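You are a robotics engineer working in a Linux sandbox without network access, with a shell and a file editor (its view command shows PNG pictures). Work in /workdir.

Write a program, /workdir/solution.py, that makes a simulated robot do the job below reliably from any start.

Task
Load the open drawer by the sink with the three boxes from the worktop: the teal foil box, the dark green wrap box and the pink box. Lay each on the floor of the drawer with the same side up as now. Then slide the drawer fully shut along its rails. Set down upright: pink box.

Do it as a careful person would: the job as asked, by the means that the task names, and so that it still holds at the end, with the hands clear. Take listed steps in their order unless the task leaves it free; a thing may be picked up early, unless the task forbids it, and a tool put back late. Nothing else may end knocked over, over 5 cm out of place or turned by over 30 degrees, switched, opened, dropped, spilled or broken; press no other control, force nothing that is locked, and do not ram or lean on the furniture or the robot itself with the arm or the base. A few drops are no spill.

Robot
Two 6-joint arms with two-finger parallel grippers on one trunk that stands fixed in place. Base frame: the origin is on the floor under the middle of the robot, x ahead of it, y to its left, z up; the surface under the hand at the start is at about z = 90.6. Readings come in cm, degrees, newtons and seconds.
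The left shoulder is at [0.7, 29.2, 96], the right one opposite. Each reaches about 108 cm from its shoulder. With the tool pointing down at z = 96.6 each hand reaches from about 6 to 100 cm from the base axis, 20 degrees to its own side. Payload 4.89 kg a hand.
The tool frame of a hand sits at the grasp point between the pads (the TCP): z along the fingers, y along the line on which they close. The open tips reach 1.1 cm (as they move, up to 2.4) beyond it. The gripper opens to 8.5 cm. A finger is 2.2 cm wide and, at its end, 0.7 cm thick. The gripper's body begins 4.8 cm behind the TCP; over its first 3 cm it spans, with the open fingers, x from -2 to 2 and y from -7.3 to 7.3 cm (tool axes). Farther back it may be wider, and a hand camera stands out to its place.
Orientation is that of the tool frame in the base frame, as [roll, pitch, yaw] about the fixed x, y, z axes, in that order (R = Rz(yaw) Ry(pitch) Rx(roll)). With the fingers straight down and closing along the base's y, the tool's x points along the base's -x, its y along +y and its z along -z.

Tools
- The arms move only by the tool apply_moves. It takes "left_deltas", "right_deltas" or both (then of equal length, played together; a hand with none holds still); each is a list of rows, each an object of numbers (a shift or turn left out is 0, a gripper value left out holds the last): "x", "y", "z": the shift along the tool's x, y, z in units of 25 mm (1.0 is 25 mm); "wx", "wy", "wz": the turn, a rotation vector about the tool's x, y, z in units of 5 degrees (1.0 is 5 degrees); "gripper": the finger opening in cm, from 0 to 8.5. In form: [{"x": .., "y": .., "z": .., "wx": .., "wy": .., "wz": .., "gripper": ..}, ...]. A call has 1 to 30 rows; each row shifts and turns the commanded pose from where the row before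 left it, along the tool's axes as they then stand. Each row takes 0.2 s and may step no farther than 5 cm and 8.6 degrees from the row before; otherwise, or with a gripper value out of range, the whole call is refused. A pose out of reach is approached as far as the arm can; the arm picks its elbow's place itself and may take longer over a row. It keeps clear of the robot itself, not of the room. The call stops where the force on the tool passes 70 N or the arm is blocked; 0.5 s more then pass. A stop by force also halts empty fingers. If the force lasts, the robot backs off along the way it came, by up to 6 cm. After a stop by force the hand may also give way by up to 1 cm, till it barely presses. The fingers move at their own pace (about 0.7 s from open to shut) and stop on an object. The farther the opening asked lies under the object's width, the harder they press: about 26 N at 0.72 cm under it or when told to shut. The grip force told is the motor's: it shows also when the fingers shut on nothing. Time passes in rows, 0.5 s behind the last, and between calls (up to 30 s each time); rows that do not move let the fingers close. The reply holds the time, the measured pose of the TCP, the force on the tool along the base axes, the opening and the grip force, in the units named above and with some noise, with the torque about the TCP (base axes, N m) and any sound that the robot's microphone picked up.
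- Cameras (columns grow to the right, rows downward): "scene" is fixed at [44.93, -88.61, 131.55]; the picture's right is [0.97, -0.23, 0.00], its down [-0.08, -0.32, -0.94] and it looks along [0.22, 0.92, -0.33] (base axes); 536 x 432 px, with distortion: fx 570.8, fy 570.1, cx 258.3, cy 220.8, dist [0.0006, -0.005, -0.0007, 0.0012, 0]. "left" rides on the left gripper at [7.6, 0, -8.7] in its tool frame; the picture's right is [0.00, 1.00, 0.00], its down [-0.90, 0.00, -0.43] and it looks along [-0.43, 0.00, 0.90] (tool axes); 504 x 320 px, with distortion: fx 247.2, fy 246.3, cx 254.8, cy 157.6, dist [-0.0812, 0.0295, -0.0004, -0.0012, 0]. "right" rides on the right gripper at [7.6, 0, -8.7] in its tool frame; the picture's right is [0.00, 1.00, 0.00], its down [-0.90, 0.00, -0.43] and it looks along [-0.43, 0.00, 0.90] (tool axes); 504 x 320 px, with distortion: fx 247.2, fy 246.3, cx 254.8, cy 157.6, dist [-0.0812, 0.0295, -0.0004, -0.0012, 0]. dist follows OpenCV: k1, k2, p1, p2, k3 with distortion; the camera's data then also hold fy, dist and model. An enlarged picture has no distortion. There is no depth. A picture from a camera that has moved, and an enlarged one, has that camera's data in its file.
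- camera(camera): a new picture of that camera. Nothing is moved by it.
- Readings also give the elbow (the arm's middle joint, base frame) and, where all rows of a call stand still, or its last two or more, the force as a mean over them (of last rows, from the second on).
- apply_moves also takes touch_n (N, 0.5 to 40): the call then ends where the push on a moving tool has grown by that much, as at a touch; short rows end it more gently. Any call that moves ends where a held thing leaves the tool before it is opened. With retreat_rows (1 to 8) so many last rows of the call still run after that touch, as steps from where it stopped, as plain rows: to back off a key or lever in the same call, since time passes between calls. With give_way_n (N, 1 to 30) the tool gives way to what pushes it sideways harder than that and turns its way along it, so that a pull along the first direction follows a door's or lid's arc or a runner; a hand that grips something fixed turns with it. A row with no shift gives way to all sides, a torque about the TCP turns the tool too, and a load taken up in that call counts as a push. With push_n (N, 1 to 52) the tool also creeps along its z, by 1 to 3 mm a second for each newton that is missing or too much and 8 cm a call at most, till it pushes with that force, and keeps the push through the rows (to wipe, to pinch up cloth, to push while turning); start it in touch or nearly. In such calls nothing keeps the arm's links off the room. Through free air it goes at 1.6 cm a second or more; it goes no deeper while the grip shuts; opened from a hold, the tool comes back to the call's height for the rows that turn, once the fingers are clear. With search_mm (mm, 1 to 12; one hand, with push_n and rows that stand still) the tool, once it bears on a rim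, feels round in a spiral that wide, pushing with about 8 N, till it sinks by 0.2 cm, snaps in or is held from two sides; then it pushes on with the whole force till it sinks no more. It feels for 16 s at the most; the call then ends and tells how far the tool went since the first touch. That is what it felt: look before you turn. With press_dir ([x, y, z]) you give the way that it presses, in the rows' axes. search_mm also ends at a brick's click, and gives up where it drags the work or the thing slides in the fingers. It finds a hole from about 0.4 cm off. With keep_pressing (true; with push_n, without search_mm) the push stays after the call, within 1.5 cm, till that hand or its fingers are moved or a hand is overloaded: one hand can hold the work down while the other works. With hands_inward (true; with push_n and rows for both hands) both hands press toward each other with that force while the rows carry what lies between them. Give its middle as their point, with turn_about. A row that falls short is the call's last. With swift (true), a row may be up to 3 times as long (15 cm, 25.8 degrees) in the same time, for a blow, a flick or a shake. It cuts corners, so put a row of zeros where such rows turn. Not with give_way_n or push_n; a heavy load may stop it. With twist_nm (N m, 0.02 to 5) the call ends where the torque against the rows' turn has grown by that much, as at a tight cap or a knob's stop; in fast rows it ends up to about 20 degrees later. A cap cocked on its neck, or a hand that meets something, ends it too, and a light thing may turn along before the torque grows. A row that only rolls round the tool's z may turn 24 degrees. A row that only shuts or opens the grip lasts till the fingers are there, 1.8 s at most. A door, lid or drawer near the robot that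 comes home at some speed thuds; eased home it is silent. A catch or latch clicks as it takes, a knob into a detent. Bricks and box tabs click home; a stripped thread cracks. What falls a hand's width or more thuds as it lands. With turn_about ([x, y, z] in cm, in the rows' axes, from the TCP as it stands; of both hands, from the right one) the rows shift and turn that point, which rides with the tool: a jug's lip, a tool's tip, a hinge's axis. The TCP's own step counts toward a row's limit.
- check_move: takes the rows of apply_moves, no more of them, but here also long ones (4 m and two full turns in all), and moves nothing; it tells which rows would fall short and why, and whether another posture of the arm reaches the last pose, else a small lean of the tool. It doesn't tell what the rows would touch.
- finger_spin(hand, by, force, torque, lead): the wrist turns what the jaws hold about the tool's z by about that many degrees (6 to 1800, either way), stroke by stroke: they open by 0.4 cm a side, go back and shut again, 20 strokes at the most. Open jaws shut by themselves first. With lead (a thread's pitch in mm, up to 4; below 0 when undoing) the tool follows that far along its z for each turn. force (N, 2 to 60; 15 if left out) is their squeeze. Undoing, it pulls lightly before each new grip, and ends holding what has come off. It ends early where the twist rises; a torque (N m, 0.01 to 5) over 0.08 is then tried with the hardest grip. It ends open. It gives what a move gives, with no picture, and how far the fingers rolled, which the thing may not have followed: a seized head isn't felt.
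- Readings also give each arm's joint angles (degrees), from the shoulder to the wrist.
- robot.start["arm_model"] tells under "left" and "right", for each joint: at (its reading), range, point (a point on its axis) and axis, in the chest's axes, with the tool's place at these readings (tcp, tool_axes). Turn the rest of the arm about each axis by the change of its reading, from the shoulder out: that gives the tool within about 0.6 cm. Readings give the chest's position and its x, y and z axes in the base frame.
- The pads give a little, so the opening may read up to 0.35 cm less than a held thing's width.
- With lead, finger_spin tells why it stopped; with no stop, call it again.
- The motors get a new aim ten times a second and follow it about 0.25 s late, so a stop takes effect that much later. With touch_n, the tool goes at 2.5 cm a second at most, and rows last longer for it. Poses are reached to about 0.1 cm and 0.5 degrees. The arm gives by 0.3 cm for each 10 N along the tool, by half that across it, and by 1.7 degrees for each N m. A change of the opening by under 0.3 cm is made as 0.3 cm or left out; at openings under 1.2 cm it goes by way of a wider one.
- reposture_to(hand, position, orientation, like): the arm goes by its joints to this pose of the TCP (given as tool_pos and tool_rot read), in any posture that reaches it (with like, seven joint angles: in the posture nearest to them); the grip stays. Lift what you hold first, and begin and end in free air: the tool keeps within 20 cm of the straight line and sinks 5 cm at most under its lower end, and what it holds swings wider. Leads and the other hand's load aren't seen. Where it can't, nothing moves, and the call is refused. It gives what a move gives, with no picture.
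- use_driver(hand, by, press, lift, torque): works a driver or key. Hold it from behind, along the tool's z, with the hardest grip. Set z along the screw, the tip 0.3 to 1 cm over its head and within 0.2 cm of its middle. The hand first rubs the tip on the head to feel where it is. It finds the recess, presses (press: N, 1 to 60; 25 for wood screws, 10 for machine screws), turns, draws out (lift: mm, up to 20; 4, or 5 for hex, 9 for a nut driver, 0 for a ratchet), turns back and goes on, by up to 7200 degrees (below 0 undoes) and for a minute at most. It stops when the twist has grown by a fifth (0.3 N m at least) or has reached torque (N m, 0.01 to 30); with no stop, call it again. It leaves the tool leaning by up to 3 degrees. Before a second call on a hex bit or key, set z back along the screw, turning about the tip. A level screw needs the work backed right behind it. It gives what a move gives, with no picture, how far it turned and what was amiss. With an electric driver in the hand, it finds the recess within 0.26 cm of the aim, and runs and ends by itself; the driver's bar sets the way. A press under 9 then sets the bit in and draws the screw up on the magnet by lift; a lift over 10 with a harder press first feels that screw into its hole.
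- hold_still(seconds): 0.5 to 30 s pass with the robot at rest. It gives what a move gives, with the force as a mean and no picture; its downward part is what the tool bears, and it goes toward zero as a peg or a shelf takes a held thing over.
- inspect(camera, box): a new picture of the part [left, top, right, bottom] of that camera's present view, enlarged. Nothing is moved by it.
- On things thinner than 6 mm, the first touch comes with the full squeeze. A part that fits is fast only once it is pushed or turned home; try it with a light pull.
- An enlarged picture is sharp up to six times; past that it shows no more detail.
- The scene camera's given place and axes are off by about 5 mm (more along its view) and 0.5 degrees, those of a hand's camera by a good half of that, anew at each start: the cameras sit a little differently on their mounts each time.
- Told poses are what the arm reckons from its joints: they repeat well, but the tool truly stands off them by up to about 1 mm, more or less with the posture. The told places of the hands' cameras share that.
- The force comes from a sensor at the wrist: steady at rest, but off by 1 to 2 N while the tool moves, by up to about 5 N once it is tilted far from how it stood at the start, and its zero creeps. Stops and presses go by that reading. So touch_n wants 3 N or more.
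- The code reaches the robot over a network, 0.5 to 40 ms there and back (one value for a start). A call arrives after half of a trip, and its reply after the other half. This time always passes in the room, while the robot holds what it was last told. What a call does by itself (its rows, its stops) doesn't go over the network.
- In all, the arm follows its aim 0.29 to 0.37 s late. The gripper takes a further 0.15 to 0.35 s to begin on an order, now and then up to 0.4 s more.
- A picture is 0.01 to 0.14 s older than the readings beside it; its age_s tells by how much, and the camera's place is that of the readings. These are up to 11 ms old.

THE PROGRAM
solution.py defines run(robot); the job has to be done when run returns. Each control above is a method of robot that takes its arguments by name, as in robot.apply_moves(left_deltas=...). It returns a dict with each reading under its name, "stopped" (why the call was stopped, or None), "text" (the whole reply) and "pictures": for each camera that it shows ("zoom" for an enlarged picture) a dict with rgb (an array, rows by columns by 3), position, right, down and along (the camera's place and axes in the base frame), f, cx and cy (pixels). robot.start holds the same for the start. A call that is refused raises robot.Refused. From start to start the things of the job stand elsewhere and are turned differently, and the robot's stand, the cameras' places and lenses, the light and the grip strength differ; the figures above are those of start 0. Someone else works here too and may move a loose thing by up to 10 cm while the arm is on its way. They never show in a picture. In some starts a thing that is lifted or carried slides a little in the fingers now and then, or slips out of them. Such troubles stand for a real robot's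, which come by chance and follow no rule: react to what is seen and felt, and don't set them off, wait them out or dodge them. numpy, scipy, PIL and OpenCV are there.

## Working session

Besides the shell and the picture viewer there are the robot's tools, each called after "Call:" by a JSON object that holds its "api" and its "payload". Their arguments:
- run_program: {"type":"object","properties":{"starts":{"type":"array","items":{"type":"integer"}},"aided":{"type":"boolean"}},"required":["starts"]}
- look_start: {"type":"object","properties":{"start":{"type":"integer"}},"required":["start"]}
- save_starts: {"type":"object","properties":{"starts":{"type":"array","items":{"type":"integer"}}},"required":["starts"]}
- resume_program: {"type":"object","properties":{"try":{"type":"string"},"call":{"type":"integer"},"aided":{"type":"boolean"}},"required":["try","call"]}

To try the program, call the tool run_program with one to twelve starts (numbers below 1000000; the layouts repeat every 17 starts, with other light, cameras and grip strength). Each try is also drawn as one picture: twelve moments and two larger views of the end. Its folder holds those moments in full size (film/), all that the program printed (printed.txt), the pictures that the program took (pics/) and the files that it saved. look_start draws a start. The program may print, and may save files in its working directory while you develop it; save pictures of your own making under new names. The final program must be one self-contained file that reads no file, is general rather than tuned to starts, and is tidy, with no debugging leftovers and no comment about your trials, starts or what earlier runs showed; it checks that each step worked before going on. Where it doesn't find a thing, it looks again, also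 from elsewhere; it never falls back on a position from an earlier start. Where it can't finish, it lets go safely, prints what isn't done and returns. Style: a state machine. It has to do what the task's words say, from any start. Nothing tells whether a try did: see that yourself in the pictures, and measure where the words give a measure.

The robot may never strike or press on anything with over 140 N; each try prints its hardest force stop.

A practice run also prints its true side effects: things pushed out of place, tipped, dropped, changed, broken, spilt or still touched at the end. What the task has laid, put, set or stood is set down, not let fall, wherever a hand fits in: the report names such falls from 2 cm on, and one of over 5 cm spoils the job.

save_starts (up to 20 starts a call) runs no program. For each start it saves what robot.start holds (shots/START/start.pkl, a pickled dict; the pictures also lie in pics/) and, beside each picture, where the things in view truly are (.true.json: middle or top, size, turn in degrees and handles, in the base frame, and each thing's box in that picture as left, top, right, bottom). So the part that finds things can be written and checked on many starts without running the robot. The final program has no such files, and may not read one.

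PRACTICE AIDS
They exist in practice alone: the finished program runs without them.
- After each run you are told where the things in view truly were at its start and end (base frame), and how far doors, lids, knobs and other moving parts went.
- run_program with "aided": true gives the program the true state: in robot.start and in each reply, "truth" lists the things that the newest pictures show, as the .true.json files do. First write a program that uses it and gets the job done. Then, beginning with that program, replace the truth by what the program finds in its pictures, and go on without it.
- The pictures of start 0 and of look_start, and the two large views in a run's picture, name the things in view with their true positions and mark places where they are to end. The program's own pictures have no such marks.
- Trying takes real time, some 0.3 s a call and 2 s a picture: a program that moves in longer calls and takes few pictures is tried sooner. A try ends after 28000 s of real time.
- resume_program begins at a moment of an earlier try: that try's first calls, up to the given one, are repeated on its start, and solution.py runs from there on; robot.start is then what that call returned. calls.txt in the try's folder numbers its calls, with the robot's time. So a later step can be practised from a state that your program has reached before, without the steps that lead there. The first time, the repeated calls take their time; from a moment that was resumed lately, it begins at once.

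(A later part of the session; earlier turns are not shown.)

```bash
cd /workdir && cat parts/c_drawer.py parts/d_box.py
```

```text
# ---------------------------------------------------------------- the drawer

@dataclass
class Drawer:
    pose: Pose
    edge: float = USUAL_EDGE    # x of the worktop's front edge in the drawer's frame

    @property
    def worktop_z(self):
        return self.pose.place[2] + WORKTOP


def find_drawer(views, rng):
    """A rough pose: a wooden rectangle with a bright panel at the robot's end, or None."""
    def grid(xs, ys, z):
        return np.array([[x, y, z] for x in xs for y in ys], float)

    along, across = np.linspace(-8, 17, 7), np.linspace(-14, 14, 7)
    flank = np.array([-21, -18, 18, 21])
    template = [("wood", 1.0, grid(np.linspace(-11, 18, 7), across, RIM)),
                ("wood", -0.6, grid(along, flank, RIM)),
                ("wood", -0.3, grid([-16, -19], across, WORKTOP)),
                ("wood", -0.3, grid([22.2, 26, 29], across, PANEL_TOP)),
                ("light", 0.25, grid([22.2], across * 1.2, PANEL_TOP)),
                ("light", 0.25, grid([-16], across * 1.2, WORKTOP)),
                ("light", -0.5, grid([25, 30, 33], across * 1.2, PANEL_TOP))]
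    floor = TOLD_WORKTOP_Z - WORKTOP

    def score(guesses):
        axes = Rotation.from_euler("z", guesses[:, 2:], degrees=True).as_matrix()
        places = np.column_stack([guesses[:, :2], np.full(len(guesses), floor)])
        total = np.zeros(len(guesses))
        for material, weight, local in template:
            points = places[:, None] + local @ axes.transpose(0, 2, 1)
            amount, seen = 0.0, 1.0
            for view in views:
                pixels = view.project(points)
                usual = 0.0 if material == "wood" else np.median(view.maps[material])
                amount += sample((view.maps[material] - usual) * view.seen, pixels).sum(axis=1)
                seen += np.maximum(sample(view.seen, pixels), 0.5).sum(axis=1)
            total += weight * amount / seen
        opens_away = np.sum(axes[:, :, 0] * places, axis=1) > 0
        return total - opens_away

    spots = np.vstack([view.on_level(np.argwhere(view.maps["wood"] * view.seen > 0.8)[:, ::-1], floor + RIM)
                       for view in views])
    if len(spots) < 2000:
        return None
    guesses = np.column_stack([spots[rng.integers(len(spots), size=5000), :2], rng.uniform(0, 360, 5000)])
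    best, quality = climb(score, guesses, np.array([3.0, 3.0, 8.0]), rng, keep=40)
    return Drawer(Pose(np.array([best[0], best[1], floor]), turn("z", best[2]))) if quality > 0.45 else None


def drawer_edges(drawer, eye):
    """The drawer's clear edges from this eye: (material, follows the worktop, edges)."""
    eye = drawer.pose.into(eye)
    walls = []
    for side in (-1, 1):
        z = RIM if side * eye[1] < OUTER_SIDE else UNDERSIDE
        walls.append(((drawer.edge + 5, side * OUTER_SIDE, z), (16, side * OUTER_SIDE, z), (0, -side, 0)))
    panel = [((x, -PANEL_SIDE + 1, PANEL_TOP), (x, PANEL_SIDE - 1, PANEL_TOP), (inward, 0, 0))
             for x, inward in ((PANEL_BACK, 1), (PANEL_FACE, -1))]
    panel += [((PANEL_BACK + 0.5, y, PANEL_TOP), (PANEL_FACE - 0.5, y, PANEL_TOP), (0, -np.sign(y), 0))
              for y in (-PANEL_SIDE, PANEL_SIDE)]
    z = WORKTOP_UNDERSIDE if eye[0] > drawer.edge else WORKTOP
    brink = [((drawer.edge, -11, z), (drawer.edge, 11, z), (1, 0, 0))]
    return [("wood", False, walls), ("light", False, panel), ("wood", True, brink)]


def fit_drawer(drawer, views, mounts, slack):
    """Fit the drawer's edges in all views, and with them the cameras' mounts.

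    The mounts may change by about `slack` (cm and degrees). Gives the drawer and the share
    of the edges looked for that lie where it puts them.
    """
    names = sorted({view.name for view in views})
    believed = np.concatenate([mounts[name] for name in names])
    for reach in (12, 6, 3, 2):
        marks, sought = [], 0
        for view in views:
            for material, on_worktop, edges in drawer_edges(drawer, view.pose.place):
                local, tangents, inner = edge_points(view, drawer.pose, edges)
                found, pixels, normals, count = view.find_edges(
                    drawer.pose.out(local), tangents, inner, material, reach, 0.2)
                marks.append((view, on_worktop, local[found], pixels, normals))
                sought += count

        def unpack(x):
            moved = Drawer(drawer.pose.nudged(np.array([*x[:3], 0, 0, x[3]])), drawer.edge + x[4])
            return moved, dict(zip(names, x[5:].reshape(-1, 6)))

        def misses(x):
            moved, mount = unpack(x)
            eyes = {id(view): view.told.nudged(mount[view.name]) for view in views}
            return np.concatenate([np.sum(normals * (view.project(
                moved.pose.out(local + [x[4] * on_worktop, 0, 0]), eyes[id(view)]) - pixels), axis=1)
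                for view, on_worktop, local, pixels, normals in marks])

        def residuals(x):
            height = unpack(x)[0].worktop_z - TOLD_WORKTOP_Z
            return np.concatenate([0.5 * soften(misses(x), reach / 3), x[:5] / 10, [height / 1.5],
                                   (x[5:] - believed) / slack])

        x = least_squares(residuals, np.concatenate([np.zeros(5), *(mounts[n] for n in names)]), max_nfev=12).x
        share = np.sum(np.abs(misses(x)) < 1.2) / max(sought, 1)
        drawer, mount = unpack(x)
        mounts.update(mount)
    return drawer, share


def soften(misses, scale):
    """Residuals under which far outliers lose their pull."""
    return misses / np.sqrt(1 + (misses / scale) ** 2)


# ---------------------------------------------------------------- the boxes

def cuboid_edges():
    """A unit cuboid's edges as (start, end, normal of one face, normal of the other)."""
    edges = []
    for axis, first, second in itertools.product(range(3), (-1, 1), (-1, 1)):
        one, other = first * np.eye(3)[(axis + 1) % 3], second * np.eye(3)[(axis + 2) % 3]
        along = np.cross(one, other)
        edges.append((one + other - along, one + other + along, one, other))
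    return np.array(edges)


CUBOID = cuboid_edges()
BEVEL = 0.12    # the rounded edges make a box look smaller by this much on every side

# How far a box may be from a guess: along its x, y, z and about them.
RESTING = np.array([5.0, 5.0, 0.08, 0.2, 0.2, 15.0])
GRIPPED = np.array([1.5, 0.15, 1.5, 0.7, 8.0, 1.0])
ADRIFT = np.array([5.0, 3.0, 3.0, 15.0, 15.0, 15.0])


class Silhouette:
    """Rates poses of a box by how well its outline covers its colour in one view."""
    NODES, WEIGHTS = np.polynomial.legendre.leggauss(18)

    def __init__(self, view, name):
        self.view, self.eye, self.half = view, view.pose, BOX_SIZES[name] / 2 - BEVEL
        colour = cv2.morphologyEx(view.maps[name], cv2.MORPH_CLOSE, np.ones((5, 5))) * view.seen
        hiding = np.maximum.reduce([view.maps[other] for other in (*BOX_SIZES, "dark")] + [colour])
        self.mass = float(colour.sum())
        self.sums = np.cumsum(np.dstack([colour, (1 - hiding) * view.seen]), axis=1, dtype=np.float32)

    def cover(self, places, axes):
        """The colour and the bare background inside each outline, summed round its border."""
        view, eye = self.view, self.eye
        towards = np.einsum("ni,nij->nj", eye.place - places, axes)
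        faces = [towards @ CUBOID[:, k].T > np.abs(CUBOID[:, k]) @ self.half for k in (2, 3)]
        sense = faces[1].astype(float) - faces[0]
        outline = np.argsort(-np.abs(sense), axis=1)[:, :6]
        sense = np.take_along_axis(sense, outline, axis=1)
        ends = [eye.into(places[:, None] + (CUBOID[outline, k] * self.half) @ axes.transpose(0, 2, 1))
                for k in (0, 1)]
        low, high = np.zeros_like(sense), np.ones_like(sense)
        for row, sign in ((0, 1), (view.size[1] - 1, -1)):
            start, end = (sign * (p[..., 1] * view.focal[1] + p[..., 2] * (view.centre[1] - row)) for p in ends)
            cut = start / np.where(start == end, 1e-9, start - end)
            low = np.where(start < 0, np.maximum(low, np.where(end < 0, 1, cut)), low)
            high = np.where(end < 0, np.minimum(high, np.where(start < 0, 0, cut)), high)
        first, last = (p[..., :2] / np.maximum(p[..., 2:], 0.05) * view.focal + view.centre for p in
                       (ends[0] + t[..., None] * (ends[1] - ends[0]) for t in (low, high)))
        pixels = first[:, :, None] + (self.NODES[:, None] + 1) / 2 * (last - first)[:, :, None]
        pixels[..., 0] = np.clip(pixels[..., 0], 0, view.size[0] - 1)
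        values = sample(self.sums, pixels.reshape(len(places), -1, 2)).reshape(len(places), 6, -1, 2)
        rise = sense * (high > low) * (last - first)[..., 1]
        return np.maximum(np.einsum("ne,nec->cn", rise, self.WEIGHTS @ values / 2), 0)

    def rate(self, places, axes):
        colour, bare = self.cover(places, axes)
        return colour / (self.mass + 0.6 * bare + 60)


def silhouettes(name, views):
    """The box's silhouettes in those views that show some of its colour."""
    shapes = [Silhouette(view, name) for view in views]
    return [shape for shape in shapes if shape.mass > 120]


def search_box(shapes, frame, guesses, spread, rng, rounds=16, pull=0.0):
    """The best pose near guesses of (x, y, z, roll, pitch, yaw) in a frame, and its rating.

    `pull` is the rating that a centimetre away from the frame's origin costs.
    """
    def poses(rows):
        return frame.out(rows[:, :3]), frame.axes @ Rotation.from_euler("xyz", rows[:, 3:], degrees=True).as_matrix()

    def score(rows):
        places, axes = poses(rows)
        rating = np.mean([shape.rate(places, axes) for shape in shapes], axis=0)
        return rating - pull * np.linalg.norm(rows[:, :3], axis=1)

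    best, rating = climb(score, guesses, np.array(spread, float), rng, rounds)
    places, axes = poses(best[None])
    return Pose(places[0], axes[0]), rating


def scatter_guesses(shapes, name, frame, heights, rng):
    """Level guesses at these heights of a frame, wherever the box's colour shows."""
    spots = []
    for shape, share in zip(shapes, np.array_split(heights, len(shapes))):
        pixels = np.argwhere(shape.view.maps[name] * shape.view.seen > 0.2)[:, ::-1]
        chosen = pixels[rng.integers(len(pixels), size=len(share))]
        spots.append(frame.into(shape.view.on_level(chosen, frame.place[2] + share[:, None])))
    count = len(heights)
    return np.column_stack([np.vstack(spots)[:, :2] + rng.normal(size=(count, 2)) * 1.5, heights,
                            np.zeros((count, 2)), rng.uniform(0, 360, count)])


def outline_edges(name, pose, eye):
    """The box's outline from this eye, without the lower edges along pale labels."""
    half, towards = BOX_SIZES[name] / 2 - BEVEL, pose.into(eye)
    edges = []
    for start, end, one, other in CUBOID:
        shown = [towards @ normal > np.abs(normal) @ half for normal in (one, other)]
        if shown[0] == shown[1]:
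            continue
        start, end, inward = start * half, end * half, -(one + other)
        if name == "pink box" or start[2] > 0 or end[2] > 0:
            edges.append((start, end, inward))
        elif start[1] == end[1]:
            edges += [(start, start + 0.17 * (end - start), inward), (end, end + 0.17 * (start - end), inward)]
    return edges


def fit_box(name, guess, views, slack, reaches=(6, 3, 2)):
    """Fit the box's outline to the edges in all views; gives the pose and the share of it found."""
    step = np.zeros(6)
    for reach in reaches:
        pose, marks, sought = guess.nudged(step), [], 0
        for view in views:
            edges = outline_edges(name, pose, view.pose.place)
            if not edges:
                continue
            nearness = np.clip(30 / np.linalg.norm(view.pose.place - pose.place), 1, 3)
            local, tangents, inner = edge_points(view, pose, edges, spacing=4 * nearness)
            found, pixels, normals, count = view.find_edges(
                pose.out(local), tangents, inner, name, round(reach * nearness), 0.3)
            marks.append((view, view.pose, local[found], pixels, normals / nearness))
            sought += count

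        def misses(x):
            moved = guess.nudged(x)
            return np.concatenate([np.sum(normals * (view.project(moved.out(local), eye) - pixels), axis=1)
                                   for view, eye, local, pixels, normals in marks])

        step = least_squares(lambda x: np.append(0.7 * soften(misses(x), reach / 3), x / slack), step, max_nfev=15).x
    return guess.nudged(step), np.sum(np.abs(misses(step)) < 1.3) / max(sought, 1)


@dataclass
class Sighting:
    pose: Pose
    rating: float   # how well its silhouette covers the box's colour
    share: float    # how much of its outline lies on edges

    @property
    def sure(self):
        return self.rating > 0.62 and self.share > 0.3


def sight_flat(name, views, drawer, rng):
    """The box lying flat on the worktop or on the drawer's floor, wherever it shows best; or None."""
    shapes = silhouettes(name, views)
    if not shapes:
        return None
    found = [search_box(shapes, drawer.pose, scatter_guesses(
        shapes, name, drawer.pose, np.full(1500, level + BOX_SIZES[name][2] / 2), rng), [2, 2, 0, 0, 0, 6], rng)
        for level in (WORKTOP, 0.0)]
    pose, rating = max(found, key=lambda pair: pair[1])
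    pose, share = fit_box(name, pose, views, RESTING)
    return Sighting(pose, rating, share)


def sight_tumbled(name, views, drawer, rng):
    """The box in whatever pose shows best; or None."""
    shapes = silhouettes(name, views)
    if not shapes:
        return None
    found = []
    for _ in range(3):
        guesses = scatter_guesses(shapes, name, drawer.pose, rng.uniform(2, 24, 3000), rng)
        guesses[:, 3:5] = rng.uniform(-90, 90, (len(guesses), 2))
        found.append(search_box(shapes, drawer.pose, guesses, [2, 2, 2, 15, 10, 10], rng, rounds=22))
    pose, rating = max(found, key=lambda pair: pair[1])
    pose, share = fit_box(name, righted(name, pose), views, ADRIFT)
    return Sighting(pose, rating, share)


def righted(name, pose):
    """Of the poses in which the box has the same shape, the one whose z is most nearly up."""
    step = 90 if BOX_SIZES[name][1] == BOX_SIZES[name][2] else 180
    return Pose(pose.place, max((pose.axes @ turn("x", roll) for roll in range(0, 360, step)), key=lambda axes: axes[2, 2]))


def sight_near(name, views, guess, spread, slack, rng):
    """The box within about `spread` (x, y, z, roll, pitch, yaw) of a guess; or None."""
    shapes = silhouettes(name, views)
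    if not shapes:
        return None
    guesses = rng.normal(size=(900, 6)) * spread * rng.uniform(0.1, 1.3, (900, 1))
    pose, rating = search_box(shapes, guess, guesses, 0.4 * np.array(spread), rng, pull=0.002)
    pose, share = fit_box(name, pose, views, slack)
    return Sighting(pose, rating, share)
```

```bash
cd /workdir && cat parts/e_bowl.py parts/f_arms.py parts/g_plan.py
```

```text
# ---------------------------------------------------------------- the bowl

BOWL_RADIUS, BOWL_HEIGHT = 7.0, 4.2


def find_bowl(views, drawer):
    """The middle of the bowl's round rim on the worktop, and how clearly it shows."""
    cell = 0.25
    xs, ys = np.arange(drawer.edge - 42, drawer.edge + 2, cell), np.arange(-42, 42, cell)
    level = drawer.pose.out(np.dstack([*np.meshgrid(xs, ys), np.full((len(ys), len(xs)), WORKTOP + BOWL_HEIGHT)]))
    offsets = np.arange(-32, 33) * cell
    spokes = offsets[None] + 1j * offsets[:, None]
    ring = (np.abs(np.abs(spokes) - (BOWL_RADIUS - 0.3)) < 0.5) * np.exp(2j * np.angle(spokes))
    ring /= np.abs(ring).sum()
    roundness = 0.0
    for view in views:
        pixels = view.project(level)
        light = cv2.GaussianBlur(sample(view.maps["light"], pixels), (0, 0), 0.8)
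        slope = np.gradient(light, axis=1) + 1j * np.gradient(light, axis=0)
        usable = cv2.erode(sample(view.seen, pixels), np.ones((7, 7)))
        grain = usable * slope ** 2 / (np.abs(slope) ** 2 + 0.015 ** 2)
        roundness += sum(cv2.filter2D(part(grain), -1, part(ring), borderType=cv2.BORDER_CONSTANT)
                         for part in (np.real, np.imag))
    best = np.unravel_index(np.argmax(roundness), roundness.shape)
    return level[best] - UP * BOWL_HEIGHT / 2, float(roundness[best])


# ---------------------------------------------------------------- the arms

class Interrupted(Exception):
    """A move did not end as it was meant to."""


CAMERA_IN_TOOL = np.array([7.6, 0.0, -8.7])
MID_AZIMUTH = 195.0     # the wrist rolls about half a turn either way from here


def pointing(azimuth, lean=0.0):
    """Tool axes with the fingers down and the camera on the side of this azimuth.

    A positive lean brings the wrist over to the camera's side.
    """
    return turn("z", azimuth) @ turn("y", lean) @ turn("x", 180)


def aiming(eye, target, above_fingers):
    """The tool pose whose camera, at `eye`, sees the target so many degrees above the tool's z."""
    back = eye - target
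    axes = pointing(bearing(back), np.degrees(np.arctan2(np.hypot(*back[:2]), back[2])) - above_fingers)
    return Pose(eye - axes @ CAMERA_IN_TOOL, axes)


def between(first, last, share):
    """The pose part of the way between two, turning the way that the wrist can."""
    swing = wrap(last.yaw - MID_AZIMUTH) - wrap(first.yaw - MID_AZIMUTH)
    tilt = Rotation.from_matrix((turn("z", swing) @ first.axes).T @ last.axes).as_rotvec()
    return Pose(first.place + share * (last.place - first.place),
                turn("z", share * swing) @ first.axes @ Rotation.from_rotvec(share * tilt).as_matrix())


def angle_between(first, last):
    return float(np.degrees(Rotation.from_matrix(first.axes.T @ last.axes).magnitude()))


def rows_along(path, pace, eased):
    """Rows that lead through these poses, at most `pace` cm or 8 degrees each."""
    efforts = [max(np.linalg.norm(b.place - a.place) / pace,
                   16 * angle_between(a, between(a, b, 1 / 16)) / 8, 1e-3) for a, b in zip(path, path[1:])]
    marks = np.append(0, np.cumsum(efforts))
    count = int(np.ceil(marks[-1])) + 2 * eased
    speeds = np.minimum(1, 0.35 * np.minimum(1 + np.arange(count), count - np.arange(count))) if eased else np.ones(count)
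    rows, here = [], path[0]
    for done in np.interp(np.cumsum(speeds) / speeds.sum() * marks[-1], marks, np.arange(len(path))):
        leg = min(int(done), len(efforts) - 1)
        there = between(path[leg], path[leg + 1], done - leg)
        step, here = here.relative(there), there
        values = [*step.place / 2.5, *Rotation.from_matrix(step.axes).as_rotvec(degrees=True) / 5]
        rows.append(dict(zip(("x", "y", "z", "wx", "wy", "wz"), map(float, values))))
    return rows


class Arms:
    """Moves, readings and pictures of the two hands."""

    def __init__(self, robot):
        self.robot, self.readings = robot, dict(robot.start)
        self.mounts = {hand: np.zeros(6) for hand in ("left", "right")}
        self.clicked = False

    def tool(self, hand="right"):
        return Pose(np.array(self.readings[f"{hand}_tool_pos"], float),
                    turn("xyz", self.readings[f"{hand}_tool_rot"]))

    @property
    def gap(self):
        return self.readings["right_finger_gap"]

    def holds(self, width):
        return abs(self.gap - width) < 0.5 and self.readings["right_finger_force"] > 3

    def _play(self, hand, rows, **options):
        """Play rows; gives the reason of a stop, or None."""
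        for first in range(0, len(rows), 30):
            reply = self.robot.apply_moves(**{f"{hand}_deltas": rows[first:first + 30]}, **options)
            self.readings.update(reply)
            self.clicked |= "click" in str(reply.get("heard"))
            if reply["stopped"]:
                return reply["stopped"]
        return None

    def move(self, *path, hand="right", pace=4.0, opening=None):
        """Go through these poses in free air and come to rest in the last."""
        for poses in (path, path[-1:]):
            rows = rows_along([self.tool(hand), *poses], pace, eased=True) + [{"x": 0.0}]
            if opening is not None:
                rows[0]["gripper"] = opening
            stop = self._play(hand, rows)
            if stop:
                raise Interrupted(stop)
            if np.linalg.norm(self.readings[f"{hand}_force"]) > 15:
                raise Interrupted(f"the {hand} hand bears on something")
            tool = self.tool(hand)
            if np.linalg.norm(tool.place - path[-1].place) < 1.0 and angle_between(tool, path[-1]) < 4:
                return
        raise Interrupted(f"the {hand} hand fell short of its goal")

    def feel(self, *path, newtons, pace):
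        """Go through these poses until something is touched; tells whether it was."""
        stop = self._play("right", rows_along([self.tool(), *path], pace, eased=False), touch_n=newtons)
        if stop and "as much as was asked" not in stop:
            raise Interrupted(stop)
        return bool(stop)

    def creep(self, goal, newtons=7.0, pace=0.45):
        """Go to a pose close to other things, stopping at the first touch."""
        if self.feel(goal, newtons=newtons, pace=pace):
            raise Interrupted("something is in the hand's way")

    def open_to(self, opening):
        self._play("right", [{"gripper": float(np.clip(opening, 0, 8.5))}, {"x": 0.0}, {"x": 0.0}])
        if abs(self.gap - opening) > 0.5:
            self.readings.update(self.robot.hold_still(seconds=0.6))

    def look(self, *hands):
        return [View(hand, self.robot.camera(camera=hand)["pictures"][hand], self.mounts) for hand in hands]


class Reach:
    """How far the right arm has to stretch for a tool pose, from the arm's model."""

    def __init__(self, start):
        model = start["arm_model"]["right"]
        points, axes = np.array(model["point"], float), np.array(model["axis"], float)

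        def across(first, last, axis):
            return np.linalg.norm(np.cross(points[last] - points[first], axes[axis]))

        self.base = points[0] @ np.array(start["chest axes"], float) + start["chest position"]
        self.span = across(1, 3, 1) + across(3, 4, 1)
        self.aside = (points[5] - points[0]) @ axes[1]
        self.knuckle = across(5, 6, 6)
        self.hand = (np.array(model["tcp"]) - points[5]) @ axes[6]

    def allows(self, tool):
        wrist = tool.out([0, 0, -self.hand]) - self.base
        heading = np.arctan2(wrist[1], wrist[0]) - np.arcsin(min(self.aside / np.hypot(*wrist[:2]), 1))
        normal = np.array([-np.sin(heading), np.cos(heading), 0])
        outward = np.cross(tool.axes[:, 2], normal)
        forearm_end = wrist - self.aside * normal - self.knuckle * outward / np.linalg.norm(outward)
        return np.linalg.norm(forearm_end) < 0.98 * self.span


# ---------------------------------------------------------------- planning

GRIP_HEIGHT = 0.6       # of the TCP over a box's middle
HOVER = 6.5             # over a grasp: the fingertips are then clear of the box
LANE = 7.5              # so far from the drawer's middle the gripper still fits between its walls


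@dataclass
class Solid:
    """A cuboid, widened by `radius` in its own x and y."""
    pose: Pose
    half: np.ndarray
    radius: float = 0.0

    def distance(self, points):
        """From its surface; negative inside."""
        x, y, z = np.moveaxis(np.abs(self.pose.into(points)) - self.half, -1, 0)
        return corner_distance(corner_distance(x, y) - self.radius, z)


def corner_distance(first, second):
    return np.hypot(np.maximum(first, 0), np.maximum(second, 0)) + np.minimum(np.maximum(first, second), 0)


def clearance(points, solids):
    return min([float(solid.distance(points).min()) for solid in solids], default=99.0)


def furniture(drawer):
    """The worktop and the drawer's floor, walls and panel."""
    def block(low, high):
        low, high = np.array(low, float), np.array(high, float)
        return Solid(Pose(drawer.pose.out((low + high) / 2), drawer.pose.axes), np.abs(high - low) / 2)

    return [block((drawer.edge - 60, -150, WORKTOP_UNDERSIDE), (drawer.edge, 150, WORKTOP)),
            block((drawer.edge - 60, -150, -20), (-INNER_FRONT, 150, WORKTOP)),
            block((-INNER_FRONT, -OUTER_SIDE, -5), (PANEL_BACK, OUTER_SIDE, 0)),
            block((INNER_FRONT, -OUTER_SIDE, 0), (PANEL_BACK, OUTER_SIDE, RIM)),
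            block((PANEL_BACK, -PANEL_SIDE, -5), (PANEL_FACE, PANEL_SIDE, PANEL_TOP)),
            *(block((-INNER_FRONT, side * INNER_SIDE, 0), (PANEL_BACK, side * OUTER_SIDE, RIM)) for side in (-1, 1))]


def box_points(name):
    """Points along a box's edges, in its own frame."""
    shares = np.linspace(0, 1, 17)[:, None, None]
    return (CUBOID[:, 0] + shares * (CUBOID[:, 1] - CUBOID[:, 0])).reshape(-1, 3) * BOX_SIZES[name] / 2


def hand_points(opening):
    """Points on the fingers, the gripper's body, its camera and the wrist, in the tool's frame."""
    tip, pad = np.interp(opening, [0, 5, 7, 8.5], [2.4, 2.1, 1.6, 1.1]), opening / 2
    knuckle = np.interp(opening, [0, 8.5], [6.2, 7.3])
    profile = [(1.1, pad, tip), (1.1, pad + 0.7, tip), (1.1, pad + 1.0, tip - 1.8), (1.1, pad + 1.5, tip - 3.8),
               (1.5, pad + 2.4, -3.3), (2, knuckle, -5), (2, knuckle, -6.4), (2, knuckle, -7.8), (2, 0, -4.8)]
    fingers = [(a * x, b * y, z) for x, y, z in profile for a in (-1, 0, 1) for b in (-1, 1)]
    spokes = np.radians(np.arange(0, 360, 45))
    rings = [(radius * np.cos(spoke), radius * np.sin(spoke), z) for spoke in spokes
             for radius, z in [*((3.9, z) for z in range(-8, -21, -2)), (5.5, -22), (14, -23)]]
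    housings = itertools.product((-5.6, 6.3, 9.8), (-2.2, 2.2), (-8, -10, -12))
    return np.array([*fingers, *rings, *housings])


def facing(pose, azimuth):
    """The same box with its x on the side of this azimuth."""
    return pose if abs(wrap(pose.yaw - azimuth)) <= 90 else Pose(pose.place, pose.axes @ turn("z", 180))


@dataclass
class Grasp:
    offset: float   # along the box from its middle
    lean: float
    opening: float

    def tool(self, box):
        return box.carry(Pose(np.array([self.offset, 0, GRIP_HEIGHT]), pointing(0, self.lean)))


def plan_grasp(name, box, solids, reach):
    """The grasp nearest to the box's middle for which there is room and reach; or None."""
    length, width, _ = BOX_SIZES[name]
    best, least = None, np.inf
    for offset, lean, spare in itertools.product(
            sorted(np.arange(-(length // 2) + 1, length // 2), key=abs), (0, 10, 20), (2.5, 1.4)):
        grasp = Grasp(offset, lean, min(width + spare, 8.5))
        tool, cost = grasp.tool(box), abs(offset) + 0.3 * lean + (2.5 - spare)
        if cost >= least or not reach.allows(tool.shifted(UP * HOVER)):
            continue
        points = tool.out(np.vstack([hand_points(grasp.opening), hand_points(width)]))
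        room = clearance(points + UP * np.arange(0, 20, 1.5)[:, None, None], solids)
        cost += 4 * max(0.8 - room, 0)
        if room > 0.15 and cost < least:
            best, least = grasp, cost
    return best


def intrusion(body, path, solids):
    """By how much a body's points, led through these poses, come too near to a solid.

    Too near is under a centimetre, or nearer than they are at first.
    """
    swept = np.vstack([between(a, b, share).out(body)
                       for a, b in zip(path, path[1:]) for share in np.linspace(0.1, 1, 10)])
    first = path[0].out(body)
    return max([min(solid.distance(first).min(), 1.0) - solid.distance(swept).min() for solid in solids], default=0.0)


def plan_slide(name, box, grip, drawer, loose, reach):
    """A way along the worktop to a place where the box can be taken by its middle; or None."""
    here, worktop = drawer.pose.into(box.place), furniture(drawer)[0]
    places = [np.array([x, y, here[2]]) for x in drawer.edge - np.arange(6, 15, 1.5) for y in np.arange(-16, 16.1, 2)]
    for place in sorted(places, key=lambda p: np.abs(p - here).sum()):
        there = Pose(drawer.pose.out(place), box.axes)
        if (not reach.allows(Grasp(0, 0, 8.5).tool(there).shifted(UP * 11))
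                or clearance(there.out(box_points(name)), loose) < 2.8
                or clearance(there.carry(grip).out(hand_points(8.5)), [*loose, worktop]) < 0.2):
            continue
        for corner in ([place[0], here[1]], place[:2], [here[0], place[1]]):
            path = [box, Pose(drawer.pose.out([*corner, here[2]]), box.axes), there]
            if intrusion(box_points(name), path, loose) < 0.15:
                return path
    return None


def plan_place(name, drawer, loose):
    """Where in the drawer the box goes: the long ones along its sides, the pink one between them."""
    length, width, height = BOX_SIZES[name]
    midway = (drawer.edge + INNER_FRONT) / 2
    wished = {"foil box": LANE, "wrap box": -LANE, "pink box": 0.0}[name]
    play = max((INNER_FRONT - drawer.edge - length) / 2 - 2, 0)
    tool = Pose(UP * GRIP_HEIGHT, pointing(0))
    points = np.vstack([box_points(name), tool.out(hand_points(width + 1.0))])

    def worth(spot):
        room = clearance(drawer.pose.out(points + [*spot, height / 2]), loose)
        return 30 * min(room, 0.6) - abs(spot[0] - midway) - abs(spot[1] - wished)

    spots = itertools.product(midway + np.unique(np.linspace(-play, play, 7)), np.linspace(-LANE, LANE, 37))
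    return Pose(drawer.pose.out([*max(spots, key=worth), height / 2]), drawer.pose.axes)


def plan_carry(name, box, grip, place, drawer, loose):
    """The lowest clear way up from where a box lies to above a place, never over the bare floor."""
    here, there = drawer.pose.into(box.place), drawer.pose.into(place.place)
    foot = drawer.pose.into(box.out(box_points(name)))[:, 2].min()
    front, lane = max(here[0], drawer.edge - 7), np.clip(here[1], -9, 9)
    body = np.vstack([box_points(name), grip.out(hand_points(BOX_SIZES[name][1]))])
    heights = [z for z in (2.0, 6.5, 9.5, WORKTOP + 2, WORKTOP + BOWL_HEIGHT + 1.5, WORKTOP + 10) if z > foot]
    best, least = None, np.inf
    for height, corners, (begin, end) in itertools.product(
            heights, ([(here[0], lane)], [(front, lane)], [(front, here[1]), (front, lane)]),
            ((0.05, 0.55), (0.25, 0.75), (0.5, 1.0))):
        path = [Pose(drawer.pose.out([*spot, here[2] + height - foot]), box.axes) for spot in (here[:2], *corners)]
        last = Pose(drawer.pose.out([*there[:2], height + BOX_SIZES[name][2] / 2]), place.axes)
        path += [Pose(between(path[-1], last, share).place, axes) for share, axes in
                 ((begin, box.axes), (end, place.axes), (1.0, place.axes))]
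        crowding = intrusion(body, [box, *path], loose + furniture(drawer))
        if crowding < least - 0.1:
            best, least = path, crowding
        if least < 0.3:
            break
    return best
```

```bash
cd /workdir && cat parts/h_job.py parts/z_dev.py build.py
```

```text
# ---------------------------------------------------------------- the job

class State(Enum):
    SURVEY = auto()     # find the drawer and post the left camera
    CHOOSE = auto()     # pick the next box, or go on to shut the drawer
    FIND = auto()       # look for that box and for what lies around it
    GRASP = auto()      # go to it, looking on the way, and shut the fingers on it
    SLIDE = auto()      # pull it to where it can be taken by its middle
    CARRY = auto()      # lift it and bring it over its place in the drawer
    LOWER = auto()      # set it down on the drawer's floor and let go
    CHECK = auto()      # see that all laid boxes lie as they should
    SHUT = auto()       # push the drawer home
    RECOVER = auto()    # get the hand free after a step that went amiss
    PUT_BACK = auto()   # return the held box to where it was taken from
    GIVE_UP = auto()    # let go safely and draw back
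    DONE = auto()


HANDLE = np.array([26.2, 0.0, 5.6])     # the middle of the drawer's handle, in its frame
FINGERS_TO_HANDLE = 1.8                 # from the TCP to the bar's middle when they touch
OVERHANG = 2.4                          # of the worktop over the shut drawer's face
SQUEEZE = 0.4                           # under a box's width: firm, but too little to dent it
MOST_FINDS, MOST_MISHAPS = 14, 12


class Job:
    def __init__(self, robot):
        self.arms, self.reach = Arms(robot), Reach(robot.start)
        self.start_views = [View(hand, robot.start["pictures"][hand], self.arms.mounts)
                            for hand in self.arms.mounts if hand in robot.start["pictures"]]
        self.rng = np.random.default_rng(0)
        self.drawer = None
        self.bowl = None
        self.boxes = {}         # where each box last rested
        self.laid = set()
        self.name = None        # the box being worked on
        self.grip = None        # the tool's pose in that box's frame, while it is held
        self.place = None       # where it is to lie
        self.finds = Counter()
        self.mishaps = []       # the states that went amiss
        self.shut = False

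    def run(self):
        steps = {State.SURVEY: self.survey, State.CHOOSE: self.choose, State.FIND: self.find,
                 State.GRASP: self.grasp, State.SLIDE: self.slide, State.CARRY: self.carry,
                 State.LOWER: self.lower, State.CHECK: self.check, State.SHUT: self.push_shut,
                 State.RECOVER: self.recover, State.PUT_BACK: self.put_back, State.GIVE_UP: self.give_up}
        state = State.SURVEY
        while state is not State.DONE:
            try:
                state = steps[state]()
            except (Interrupted, self.arms.robot.Refused) as trouble:
                print(f"{state.name}: {trouble}")
                self.mishaps.append(state)
                state = (State.DONE if state is State.GIVE_UP else
                         State.GIVE_UP if len(self.mishaps) > MOST_MISHAPS else State.RECOVER)
        self.report()

    # ------------------------------------------------------------ the empty hand

    @property
    def size(self):
        return BOX_SIZES[self.name]

    def over_drawer(self, x, y, z, turned=0.0, lean=0.0):
        return self.drawer.pose.carry(Pose(np.array([x, y, z], float), pointing(turned, lean)))

    def loose_things(self):
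        """The bowl and the boxes other than the one being worked on."""
        solids = [Solid(pose, BOX_SIZES[name] / 2) for name, pose in self.boxes.items() if name != self.name]
        if self.bowl is not None:
            solids.append(Solid(Pose(self.bowl, np.eye(3)), UP * BOWL_HEIGHT / 2, BOWL_RADIUS))
        return solids

    def raised(self, tool, z):
        """The pose lifted to at least z, and drawn in towards the shoulder as far as the reach demands."""
        lifted = tool.shifted(UP * max(z - tool.place[2], 0))
        inward = (self.reach.base - tool.place) * [1, 1, 0]
        for _ in range(25):
            if self.reach.allows(lifted):
                break
            lifted = lifted.shifted(inward / np.linalg.norm(inward))
        return lifted

    def travel(self, goal, opening):
        """Take the empty right hand to a pose: over everything in the way, then carefully down."""
        tool, safe = self.arms.tool(), self.drawer.worktop_z + 13
        if np.linalg.norm((goal.place - tool.place)[:2]) < 1.5 and angle_between(tool, goal) < 6:
            self.arms.move(Pose(np.append(goal.place[:2], tool.place[2]), goal.axes), opening=opening)
        else:
            self.arms.move(self.raised(tool, safe), self.raised(goal, safe), opening=opening)
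        if np.linalg.norm(goal.place - self.arms.tool().place) > 0.5:
            self.arms.creep(goal)

    # ------------------------------------------------------------ the held box

    @property
    def holding(self):
        return self.grip is not None and self.arms.holds(self.size[1])

    def held_box(self):
        return self.arms.tool().carry(self.grip.inverse)

    def see_held(self):
        """Measure how the box lies in the hand, where the pictures show it; gives its pose."""
        if not self.holding:
            raise Interrupted(f"the {self.name} is no longer in the hand")
        views = self.arms.look("right", "left")
        for spread in ([1.2, 0, 0.8, 0, 6, 0], [3, 0, 2, 0, 20, 0]):
            seen = sight_near(self.name, views, self.held_box(), spread, GRIPPED, self.rng)
            if seen is not None and seen.sure:
                self.grip = seen.pose.relative(self.arms.tool())
                break
        return self.held_box()

    def move_box(self, *path, pace):
        self.arms.move(*(pose.carry(self.grip) for pose in path), pace=pace)
        if not self.holding:
            raise Interrupted(f"the {self.name} is no longer in the hand")

    def set_down(self, place):
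        """Lower the box from just over a place until it is borne there, and let go."""
        def height():
            return self.held_box().place[2] - place.place[2]

        if height() > 2:
            self.arms.feel(place.shifted(UP * 1.2).carry(self.grip), newtons=7.0, pace=0.45)
        for allowed in (0.6, 0.9, 1.4):
            borne = self.arms.feel(place.shifted(-UP * 2.5).carry(self.grip), newtons=4.0, pace=0.2)
            if abs(height()) > allowed or not self.holding:
                self.see_held()
            if borne and abs(height()) < allowed:
                return self.let_go()
        raise Interrupted(f"the {self.name} did not come to rest where it should")

    def let_go(self):
        """Open a little and draw the fingers up past the box."""
        self.arms.open_to(self.size[1] + 1.1)
        self.boxes[self.name], self.grip = self.held_box(), None
        self.arms.move(self.arms.tool().shifted(UP * HOVER), pace=2.0)

    # ------------------------------------------------------------ states

    def survey(self):
        views, start = self.start_views, self.arms.tool()
        for swing in (0, 40, -40, 90):
            if swing:
                self.arms.move(Pose(start.place + [0, 0.2 * swing, 10], pointing(180 + swing, 10)))
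                views = self.arms.look("right", "left")
            drawer = find_drawer(views, self.rng)
            if drawer is not None:
                drawer, share = fit_drawer(drawer, views, dict(self.arms.mounts), slack=0.3)
                if share > 0.5:
                    break
        else:
            print("The open drawer was not found.")
            return State.GIVE_UP
        self.drawer = drawer
        self.arms.move(aiming(drawer.pose.out([28, -31, 48]), drawer.pose.out([-6, -3, 15]), 22), hand="left")
        views = views + self.arms.look("left")
        for turned in (0, 90):
            self.arms.move(self.over_drawer(2, 0, 41, turned, -12), opening=8.5)
            views += self.arms.look("right")
        self.drawer, share = fit_drawer(drawer, views, self.arms.mounts, slack=0.3)
        if share < 0.5:
            self.drawer = None
            raise Interrupted("the drawer's edges do not fit the pictures")
        return State.CHOOSE

    def choose(self):
        waiting = [name for name in BOX_SIZES if name not in self.laid]
        if not waiting:
            return State.SHUT
        hopeful = [name for name in waiting if self.finds[name] < MOST_FINDS]
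        if not hopeful:
            return State.GIVE_UP
        self.name = hopeful[0]
        return State.FIND

    def find(self):
        self.finds[self.name] += 1
        frame, edge = self.drawer.pose, self.drawer.edge
        lookouts = [aiming(frame.out([edge + 5, y, 54]), frame.out([edge - 15, y, 22]), 22) for y in (-2, 18, -14)]
        lookouts.insert(1, self.over_drawer(2, 0, 41, 0, -12))
        for lookout in lookouts:
            self.travel(lookout, opening=8.5)
            views = self.arms.look("right", "left")
            if lookout is lookouts[0]:
                bowl, roundness = find_bowl(views[:1], self.drawer)
                self.bowl = bowl if roundness > 0.4 else self.bowl
            sightings = {name: sight_flat(name, views, self.drawer, self.rng)
                         for name in BOX_SIZES if name not in self.laid}
            found = {name: seen.pose for name, seen in sightings.items() if seen is not None and seen.sure}
            self.boxes.update(found)
            if self.name in found:
                return State.GRASP
        print(f"The {self.name} is not seen.")
        self.finds[self.name] += MOST_FINDS // 2
        return State.CHOOSE

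    def grasp(self):
        solids = self.loose_things() + furniture(self.drawer)
        box, grasp = facing(self.boxes[self.name], MID_AZIMUTH), None
        for height in (12.0, HOVER, HOVER, HOVER, HOVER):
            grasp = plan_grasp(self.name, box, solids, self.reach)
            if grasp is None:
                print(f"There is no room or reach to take the {self.name}.")
                self.finds[self.name] += MOST_FINDS // 4
                return State.CHOOSE
            tool = grasp.tool(box)
            self.travel(self.raised(tool, tool.place[2] + height), grasp.opening)
            seen = sight_near(self.name, self.arms.look("right", "left"), box, [5, 5, 0, 0, 0, 12], RESTING, self.rng)
            if seen is None or not seen.sure:
                return State.CHOOSE
            moved, box = box.relative(seen.pose), seen.pose
            self.boxes[self.name] = box
            if height == HOVER and np.linalg.norm(moved.place) < 0.8 and abs(moved.yaw) < 3:
                break
        else:
            return State.CHOOSE
        tool = grasp.tool(box)
        self.arms.move(tool.shifted(UP * HOVER))
        self.arms.creep(tool, newtons=5.0, pace=0.3)
        if abs(self.arms.gap - grasp.opening) > 0.3:
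            raise Interrupted(f"a finger met something on the way down to the {self.name}")
        self.grip = box.relative(tool)
        self.arms.open_to(self.size[1] - SQUEEZE)
        self.see_held()
        return State.CARRY if grasp.lean == 0 and abs(self.grip.place[0]) < 2.8 else State.SLIDE

    def slide(self):
        box = self.held_box()
        path = plan_slide(self.name, Pose(box.place, turn("z", box.yaw)), self.grip,
                          self.drawer, self.loose_things(), self.reach)
        if path is not None:
            self.arms.feel(*(pose.shifted(UP * 0.4).carry(self.grip) for pose in path), newtons=10.0, pace=0.5)
            self.arms.feel(self.arms.tool().shifted(UP * -0.7), newtons=3.0, pace=0.15)
        elif abs(self.grip.place[0]) < 4.5:
            return State.CARRY
        self.let_go()
        self.finds[self.name] += 1
        return State.GRASP if path is not None and self.finds[self.name] < MOST_FINDS else State.CHOOSE

    def carry(self):
        loose = self.loose_things()
        self.place = plan_place(self.name, self.drawer, loose)
        self.move_box(*plan_carry(self.name, self.held_box(), self.grip, self.place, self.drawer, loose), pace=2.5)
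        return State.LOWER

    def lower(self):
        solids = self.loose_things() + furniture(self.drawer)
        for _ in range(2):
            height = self.see_held().place[2] - self.place.place[2]
            hand = self.place.carry(self.grip).out(hand_points(self.size[1]))
            if clearance(hand + UP * np.arange(0.5, 20, 1.5)[:, None, None], solids) < -0.4:
                raise Interrupted(f"the {self.name} sits so askew that the hand would not fit in the drawer")
            heights = [max(height, 1.2)] + [RIM - 1.4] * int(height > RIM)
            self.move_box(*(self.place.shifted(UP * z) for z in heights), pace=1.8)
            if height <= RIM:
                break
        self.set_down(self.place)
        self.laid.add(self.name)
        return State.CHECK

    def check(self):
        self.travel(self.over_drawer(2, 0, 41, 0, -12), opening=self.arms.gap)
        self.arms.open_to(8.5)
        views = self.arms.look("right", "left")
        drawer, share = fit_drawer(self.drawer, views, dict(self.arms.mounts), slack=0.01)
        if share > 0.5 and abs(drawer.edge - self.drawer.edge) > 0.6:
            self.drawer = drawer
        for name in list(self.laid):
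            seen = sight_flat(name, views, self.drawer, self.rng)
            if seen is not None and seen.sure and seen.pose.place[2] < self.drawer.pose.place[2] + RIM:
                self.boxes[name] = seen.pose
            else:
                print(f"The {name} does not lie flat on the drawer's floor.")
                self.laid.remove(name)
        return State.CHOOSE

    def push_shut(self):
        def pushing(x, rise=0.0):
            return self.over_drawer(x, 0, HANDLE[2] + rise, 0, 18)

        touch = HANDLE[0] + FINGERS_TO_HANDLE
        home = touch - (PANEL_FACE - self.drawer.edge + OVERHANG)
        self.travel(pushing(touch + 4), opening=0.0)
        self.arms.feel(pushing(home + 4), newtons=40.0, pace=0.5)
        for newtons in (12.0, 25.0, 40.0):
            self.arms.clicked = False
            self.arms.feel(pushing(home - 2.5), newtons=newtons, pace=0.25)
            short = self.drawer.pose.into(self.arms.tool().place)[0] - home
            if short < 0.3 or (self.arms.clicked and short < 1.0):
                self.shut = True
                break
        self.arms.move(pushing(home + short + 8), pushing(home + short + 14, 30))
        return State.DONE

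    def recover(self):
        if self.drawer is None:
            return State.SURVEY
        if self.holding:
            return State.PUT_BACK
        if State.SHUT in self.mishaps:
            self.arms.move(self.arms.tool().shifted(self.drawer.pose.axes[:, 0] * 6))
            return State.DONE if self.shut else State.SHUT
        if self.grip is not None:
            self.grip = None
            self.arms.open_to(max(self.arms.gap, self.size[1]) + 1.1)
        tool = self.arms.tool()
        self.arms.move(self.raised(tool, tool.place[2] + HOVER))
        return State.CHECK

    def put_back(self):
        box, origin = self.see_held(), self.boxes[self.name]
        if np.linalg.norm(box.place - origin.place) > 2:
            way = plan_carry(self.name, origin, self.grip, Pose(box.place, turn("z", box.yaw)),
                             self.drawer, self.loose_things())
            self.move_box(*reversed(way), pace=2.0)
        self.set_down(origin)
        return State.CHECK

    def give_up(self):
        if self.holding:
            self.arms.move(self.arms.tool().shifted(UP))
            if self.arms.feel(self.arms.tool().shifted(-UP * 30), newtons=6.0, pace=0.3):
                self.let_go()
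        if self.drawer is not None:
            self.arms.move(self.raised(self.arms.tool(), self.drawer.worktop_z + 16))
        return State.DONE

    def report(self):
        undone = [f"the {name} is not laid in the drawer" for name in BOX_SIZES if name not in self.laid]
        if not self.shut:
            undone.append("the drawer is not shut")
        print("Not done: " + "; ".join(undone) + "." if undone else "All three boxes are in the drawer and it is shut.")


def run(robot):
    Job(robot).run()


# ---- development wrapper
import pickle as _pickle, traceback as _tb
np.set_printoptions(suppress=True, precision=2, linewidth=200)
_LOG = []; _NOW = {"truth": {}, "state": "", "job": None}
_NAMES = {"foil box": "foil box", "wrap box": "wrap box", "pink box": "zip bags box"}
_lines = []
def _say(*a):
    _lines.append(" ".join(map(str, a)))
_print = print
def print(*a):
    _say("!!", *a); _print(f"[{_NOW.get('t')}]", *a)
import os as _os
_RNG = np.random.default_rng(int.from_bytes(_os.urandom(4), "little")); _DROPPED = set()
def _inject(kw):
    j = _NOW["job"]; st = _NOW["state"].split(" ")[0]; rows = kw.get("right_deltas")
    if not rows or j.name not in _INJECT or j.name in _DROPPED or j.grip is None or len(rows) < 8 or "touch_n" in kw: return kw
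    if (st == "carry" and _RNG.random() < 0.65) or st == "lower":
        k = int(len(rows) * (_RNG.uniform(0.45, 1.0) if st == "carry" else _RNG.uniform(0, 0.7)))
        rows = [dict(r) for r in rows[:k + 3]] + [{"x": 0.0}] * 3
        rows[max(k - 2, 0)]["gripper"] = float(j.size[1] + 0.5); _DROPPED.add(j.name); _say("   INJECT", st, k)
        kw = dict(kw, right_deltas=rows[:30]); _NOW["cut"] = True
    return kw
class _Proxy:
    def __init__(s, r): s._r = r; s.start = r.start; s.Refused = r.Refused; _LOG.append(r.start); s.n = 0
    def __getattr__(s, k):
        def call(**kw):
            if k == "apply_moves": kw = _inject(kw)
            r = getattr(s._r, k)(**kw); s.n += 1
            _LOG.append(dict(r, tag=_NOW["state"], call=k, n=s.n))
            for t in r.get("truth", []): _NOW["truth"][t["name"]] = t
            if "right_tool_pos" in r:
                _NOW["t"] = r["time"]
                j = _NOW["job"]; d = j.drawer
                p = d.pose.into(r["right_tool_pos"]) if d else r["right_tool_pos"]
                t = _NOW["truth"].get(_NAMES.get(j.name))
                tr = f"| {d.pose.into(t['centre'])} {t['yaw']} {t['tilt']}" if t and d else ""
                rows = kw.get("right_deltas") or kw.get("left_deltas") or []
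                _say(f"  {s.n} t{r['time']} {len(rows)}r", kw.get("touch_n", ""), p, r["right_tool_rot"], "F", r["right_force"], "gap", r["right_finger_gap"], r["right_finger_force"], (r["stopped"] or "")[:110], r.get("heard") or "", tr)
            if _NOW.pop("cut", False): r = dict(r, stopped="the held thing left the tool (made on purpose)")
            return r
        return call
def _err(name, pose):
    t = _NOW["truth"].get(_NAMES[name])
    if not t: return ""
    yaw = t["yaw"] + (90 if t["size"][1] > 20 else 0); a = np.radians(yaw); d = pose.place - t["centre"]
    return f"err {np.array([d @ [np.cos(a), np.sin(a), 0], d @ [-np.sin(a), np.cos(a), 0], d[2], wrap(pose.yaw - yaw, 180)])} ttilt {t['tilt']}"
def _wrap_sight(f):
    def g(name, views, *a, **k):
        s = f(name, views, *a, **k); d = _NOW["job"].drawer
        if s is None: _say("   ", f.__name__, name, None)
        else:
            l = d.pose.relative(s.pose)
            _say("   ", f.__name__, name, l.place, Rotation.from_matrix(l.axes).as_euler("xyz", degrees=True), f"r{s.rating:.2f} s{s.share:.2f}", _err(name, s.pose))
            _LOG.append({"sight": name, "place": s.pose.place, "axes": s.pose.axes})
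        return s
    return g
for _n in [n for n in list(globals()) if n.startswith("sight_")]: globals()[_n] = _wrap_sight(globals()[_n])
def _wrap_show(f, show):
    def g(*a, **k):
        r = f(*a, **k); _say("   ", f.__name__, show(r)); return r
    return g
plan_grasp = _wrap_show(plan_grasp, lambda g: g and (g.offset, g.lean, g.opening))
fit_drawer = _wrap_show(fit_drawer, lambda r: (r[0].pose.place, round(r[0].pose.yaw, 2), round(r[0].edge, 2), round(r[1], 2)))
find_bowl = _wrap_show(find_bowl, lambda r: (_NOW["job"].drawer.pose.into(r[0]), round(r[1], 2), r[0] - _NOW["truth"].get("scrap bowl", {"centre": r[0]})["centre"]))
for _n in ("plan_slide", "plan_carry"):
    globals()[_n] = _wrap_show(globals()[_n], lambda p: p and [str(_NOW["job"].drawer.pose.into(q.place)) for q in p])
def _wrap_state(f):
    def g(self):
        _NOW["state"] = f"{f.__name__} {self.name}"; _say(f.__name__.upper(), self.name)
        _LOG.append({"state": f.__name__, "drawer": self.drawer and (self.drawer.pose.place, self.drawer.pose.axes, self.drawer.edge), "mounts": dict(self.arms.mounts)})
        return f(self)
    return g
for _n in [n for n in dir(Job) if n.upper() in State.__members__ or n == "push_shut"]: setattr(Job, _n, _wrap_state(getattr(Job, _n)))
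def run(robot):
    try:
        job = _NOW["job"] = Job(_Proxy(robot)); job.run()
    except Exception:
        _say(_tb.format_exc()); raise
    finally:
        open("trace.txt", "w").write("\n".join(_lines) + "\n")
        _pickle.dump(_LOG, open("log.pkl", "wb"))
import glob,sys
src=''.join(open(f).read() for f in sorted(glob.glob('parts/[a-y]_*.py'))).rstrip()+'\n'
open('core.py','w').write(src)
inject=[a+' box' for a in sys.argv if a in ('foil','wrap','pink')]
if 'dev' in sys.argv: open('solution.py','w').write(src+f'_INJECT = {inject}\n'+open('parts/z_dev.py').read())
if 'final' in sys.argv: open('solution.py','w').write(src)
```

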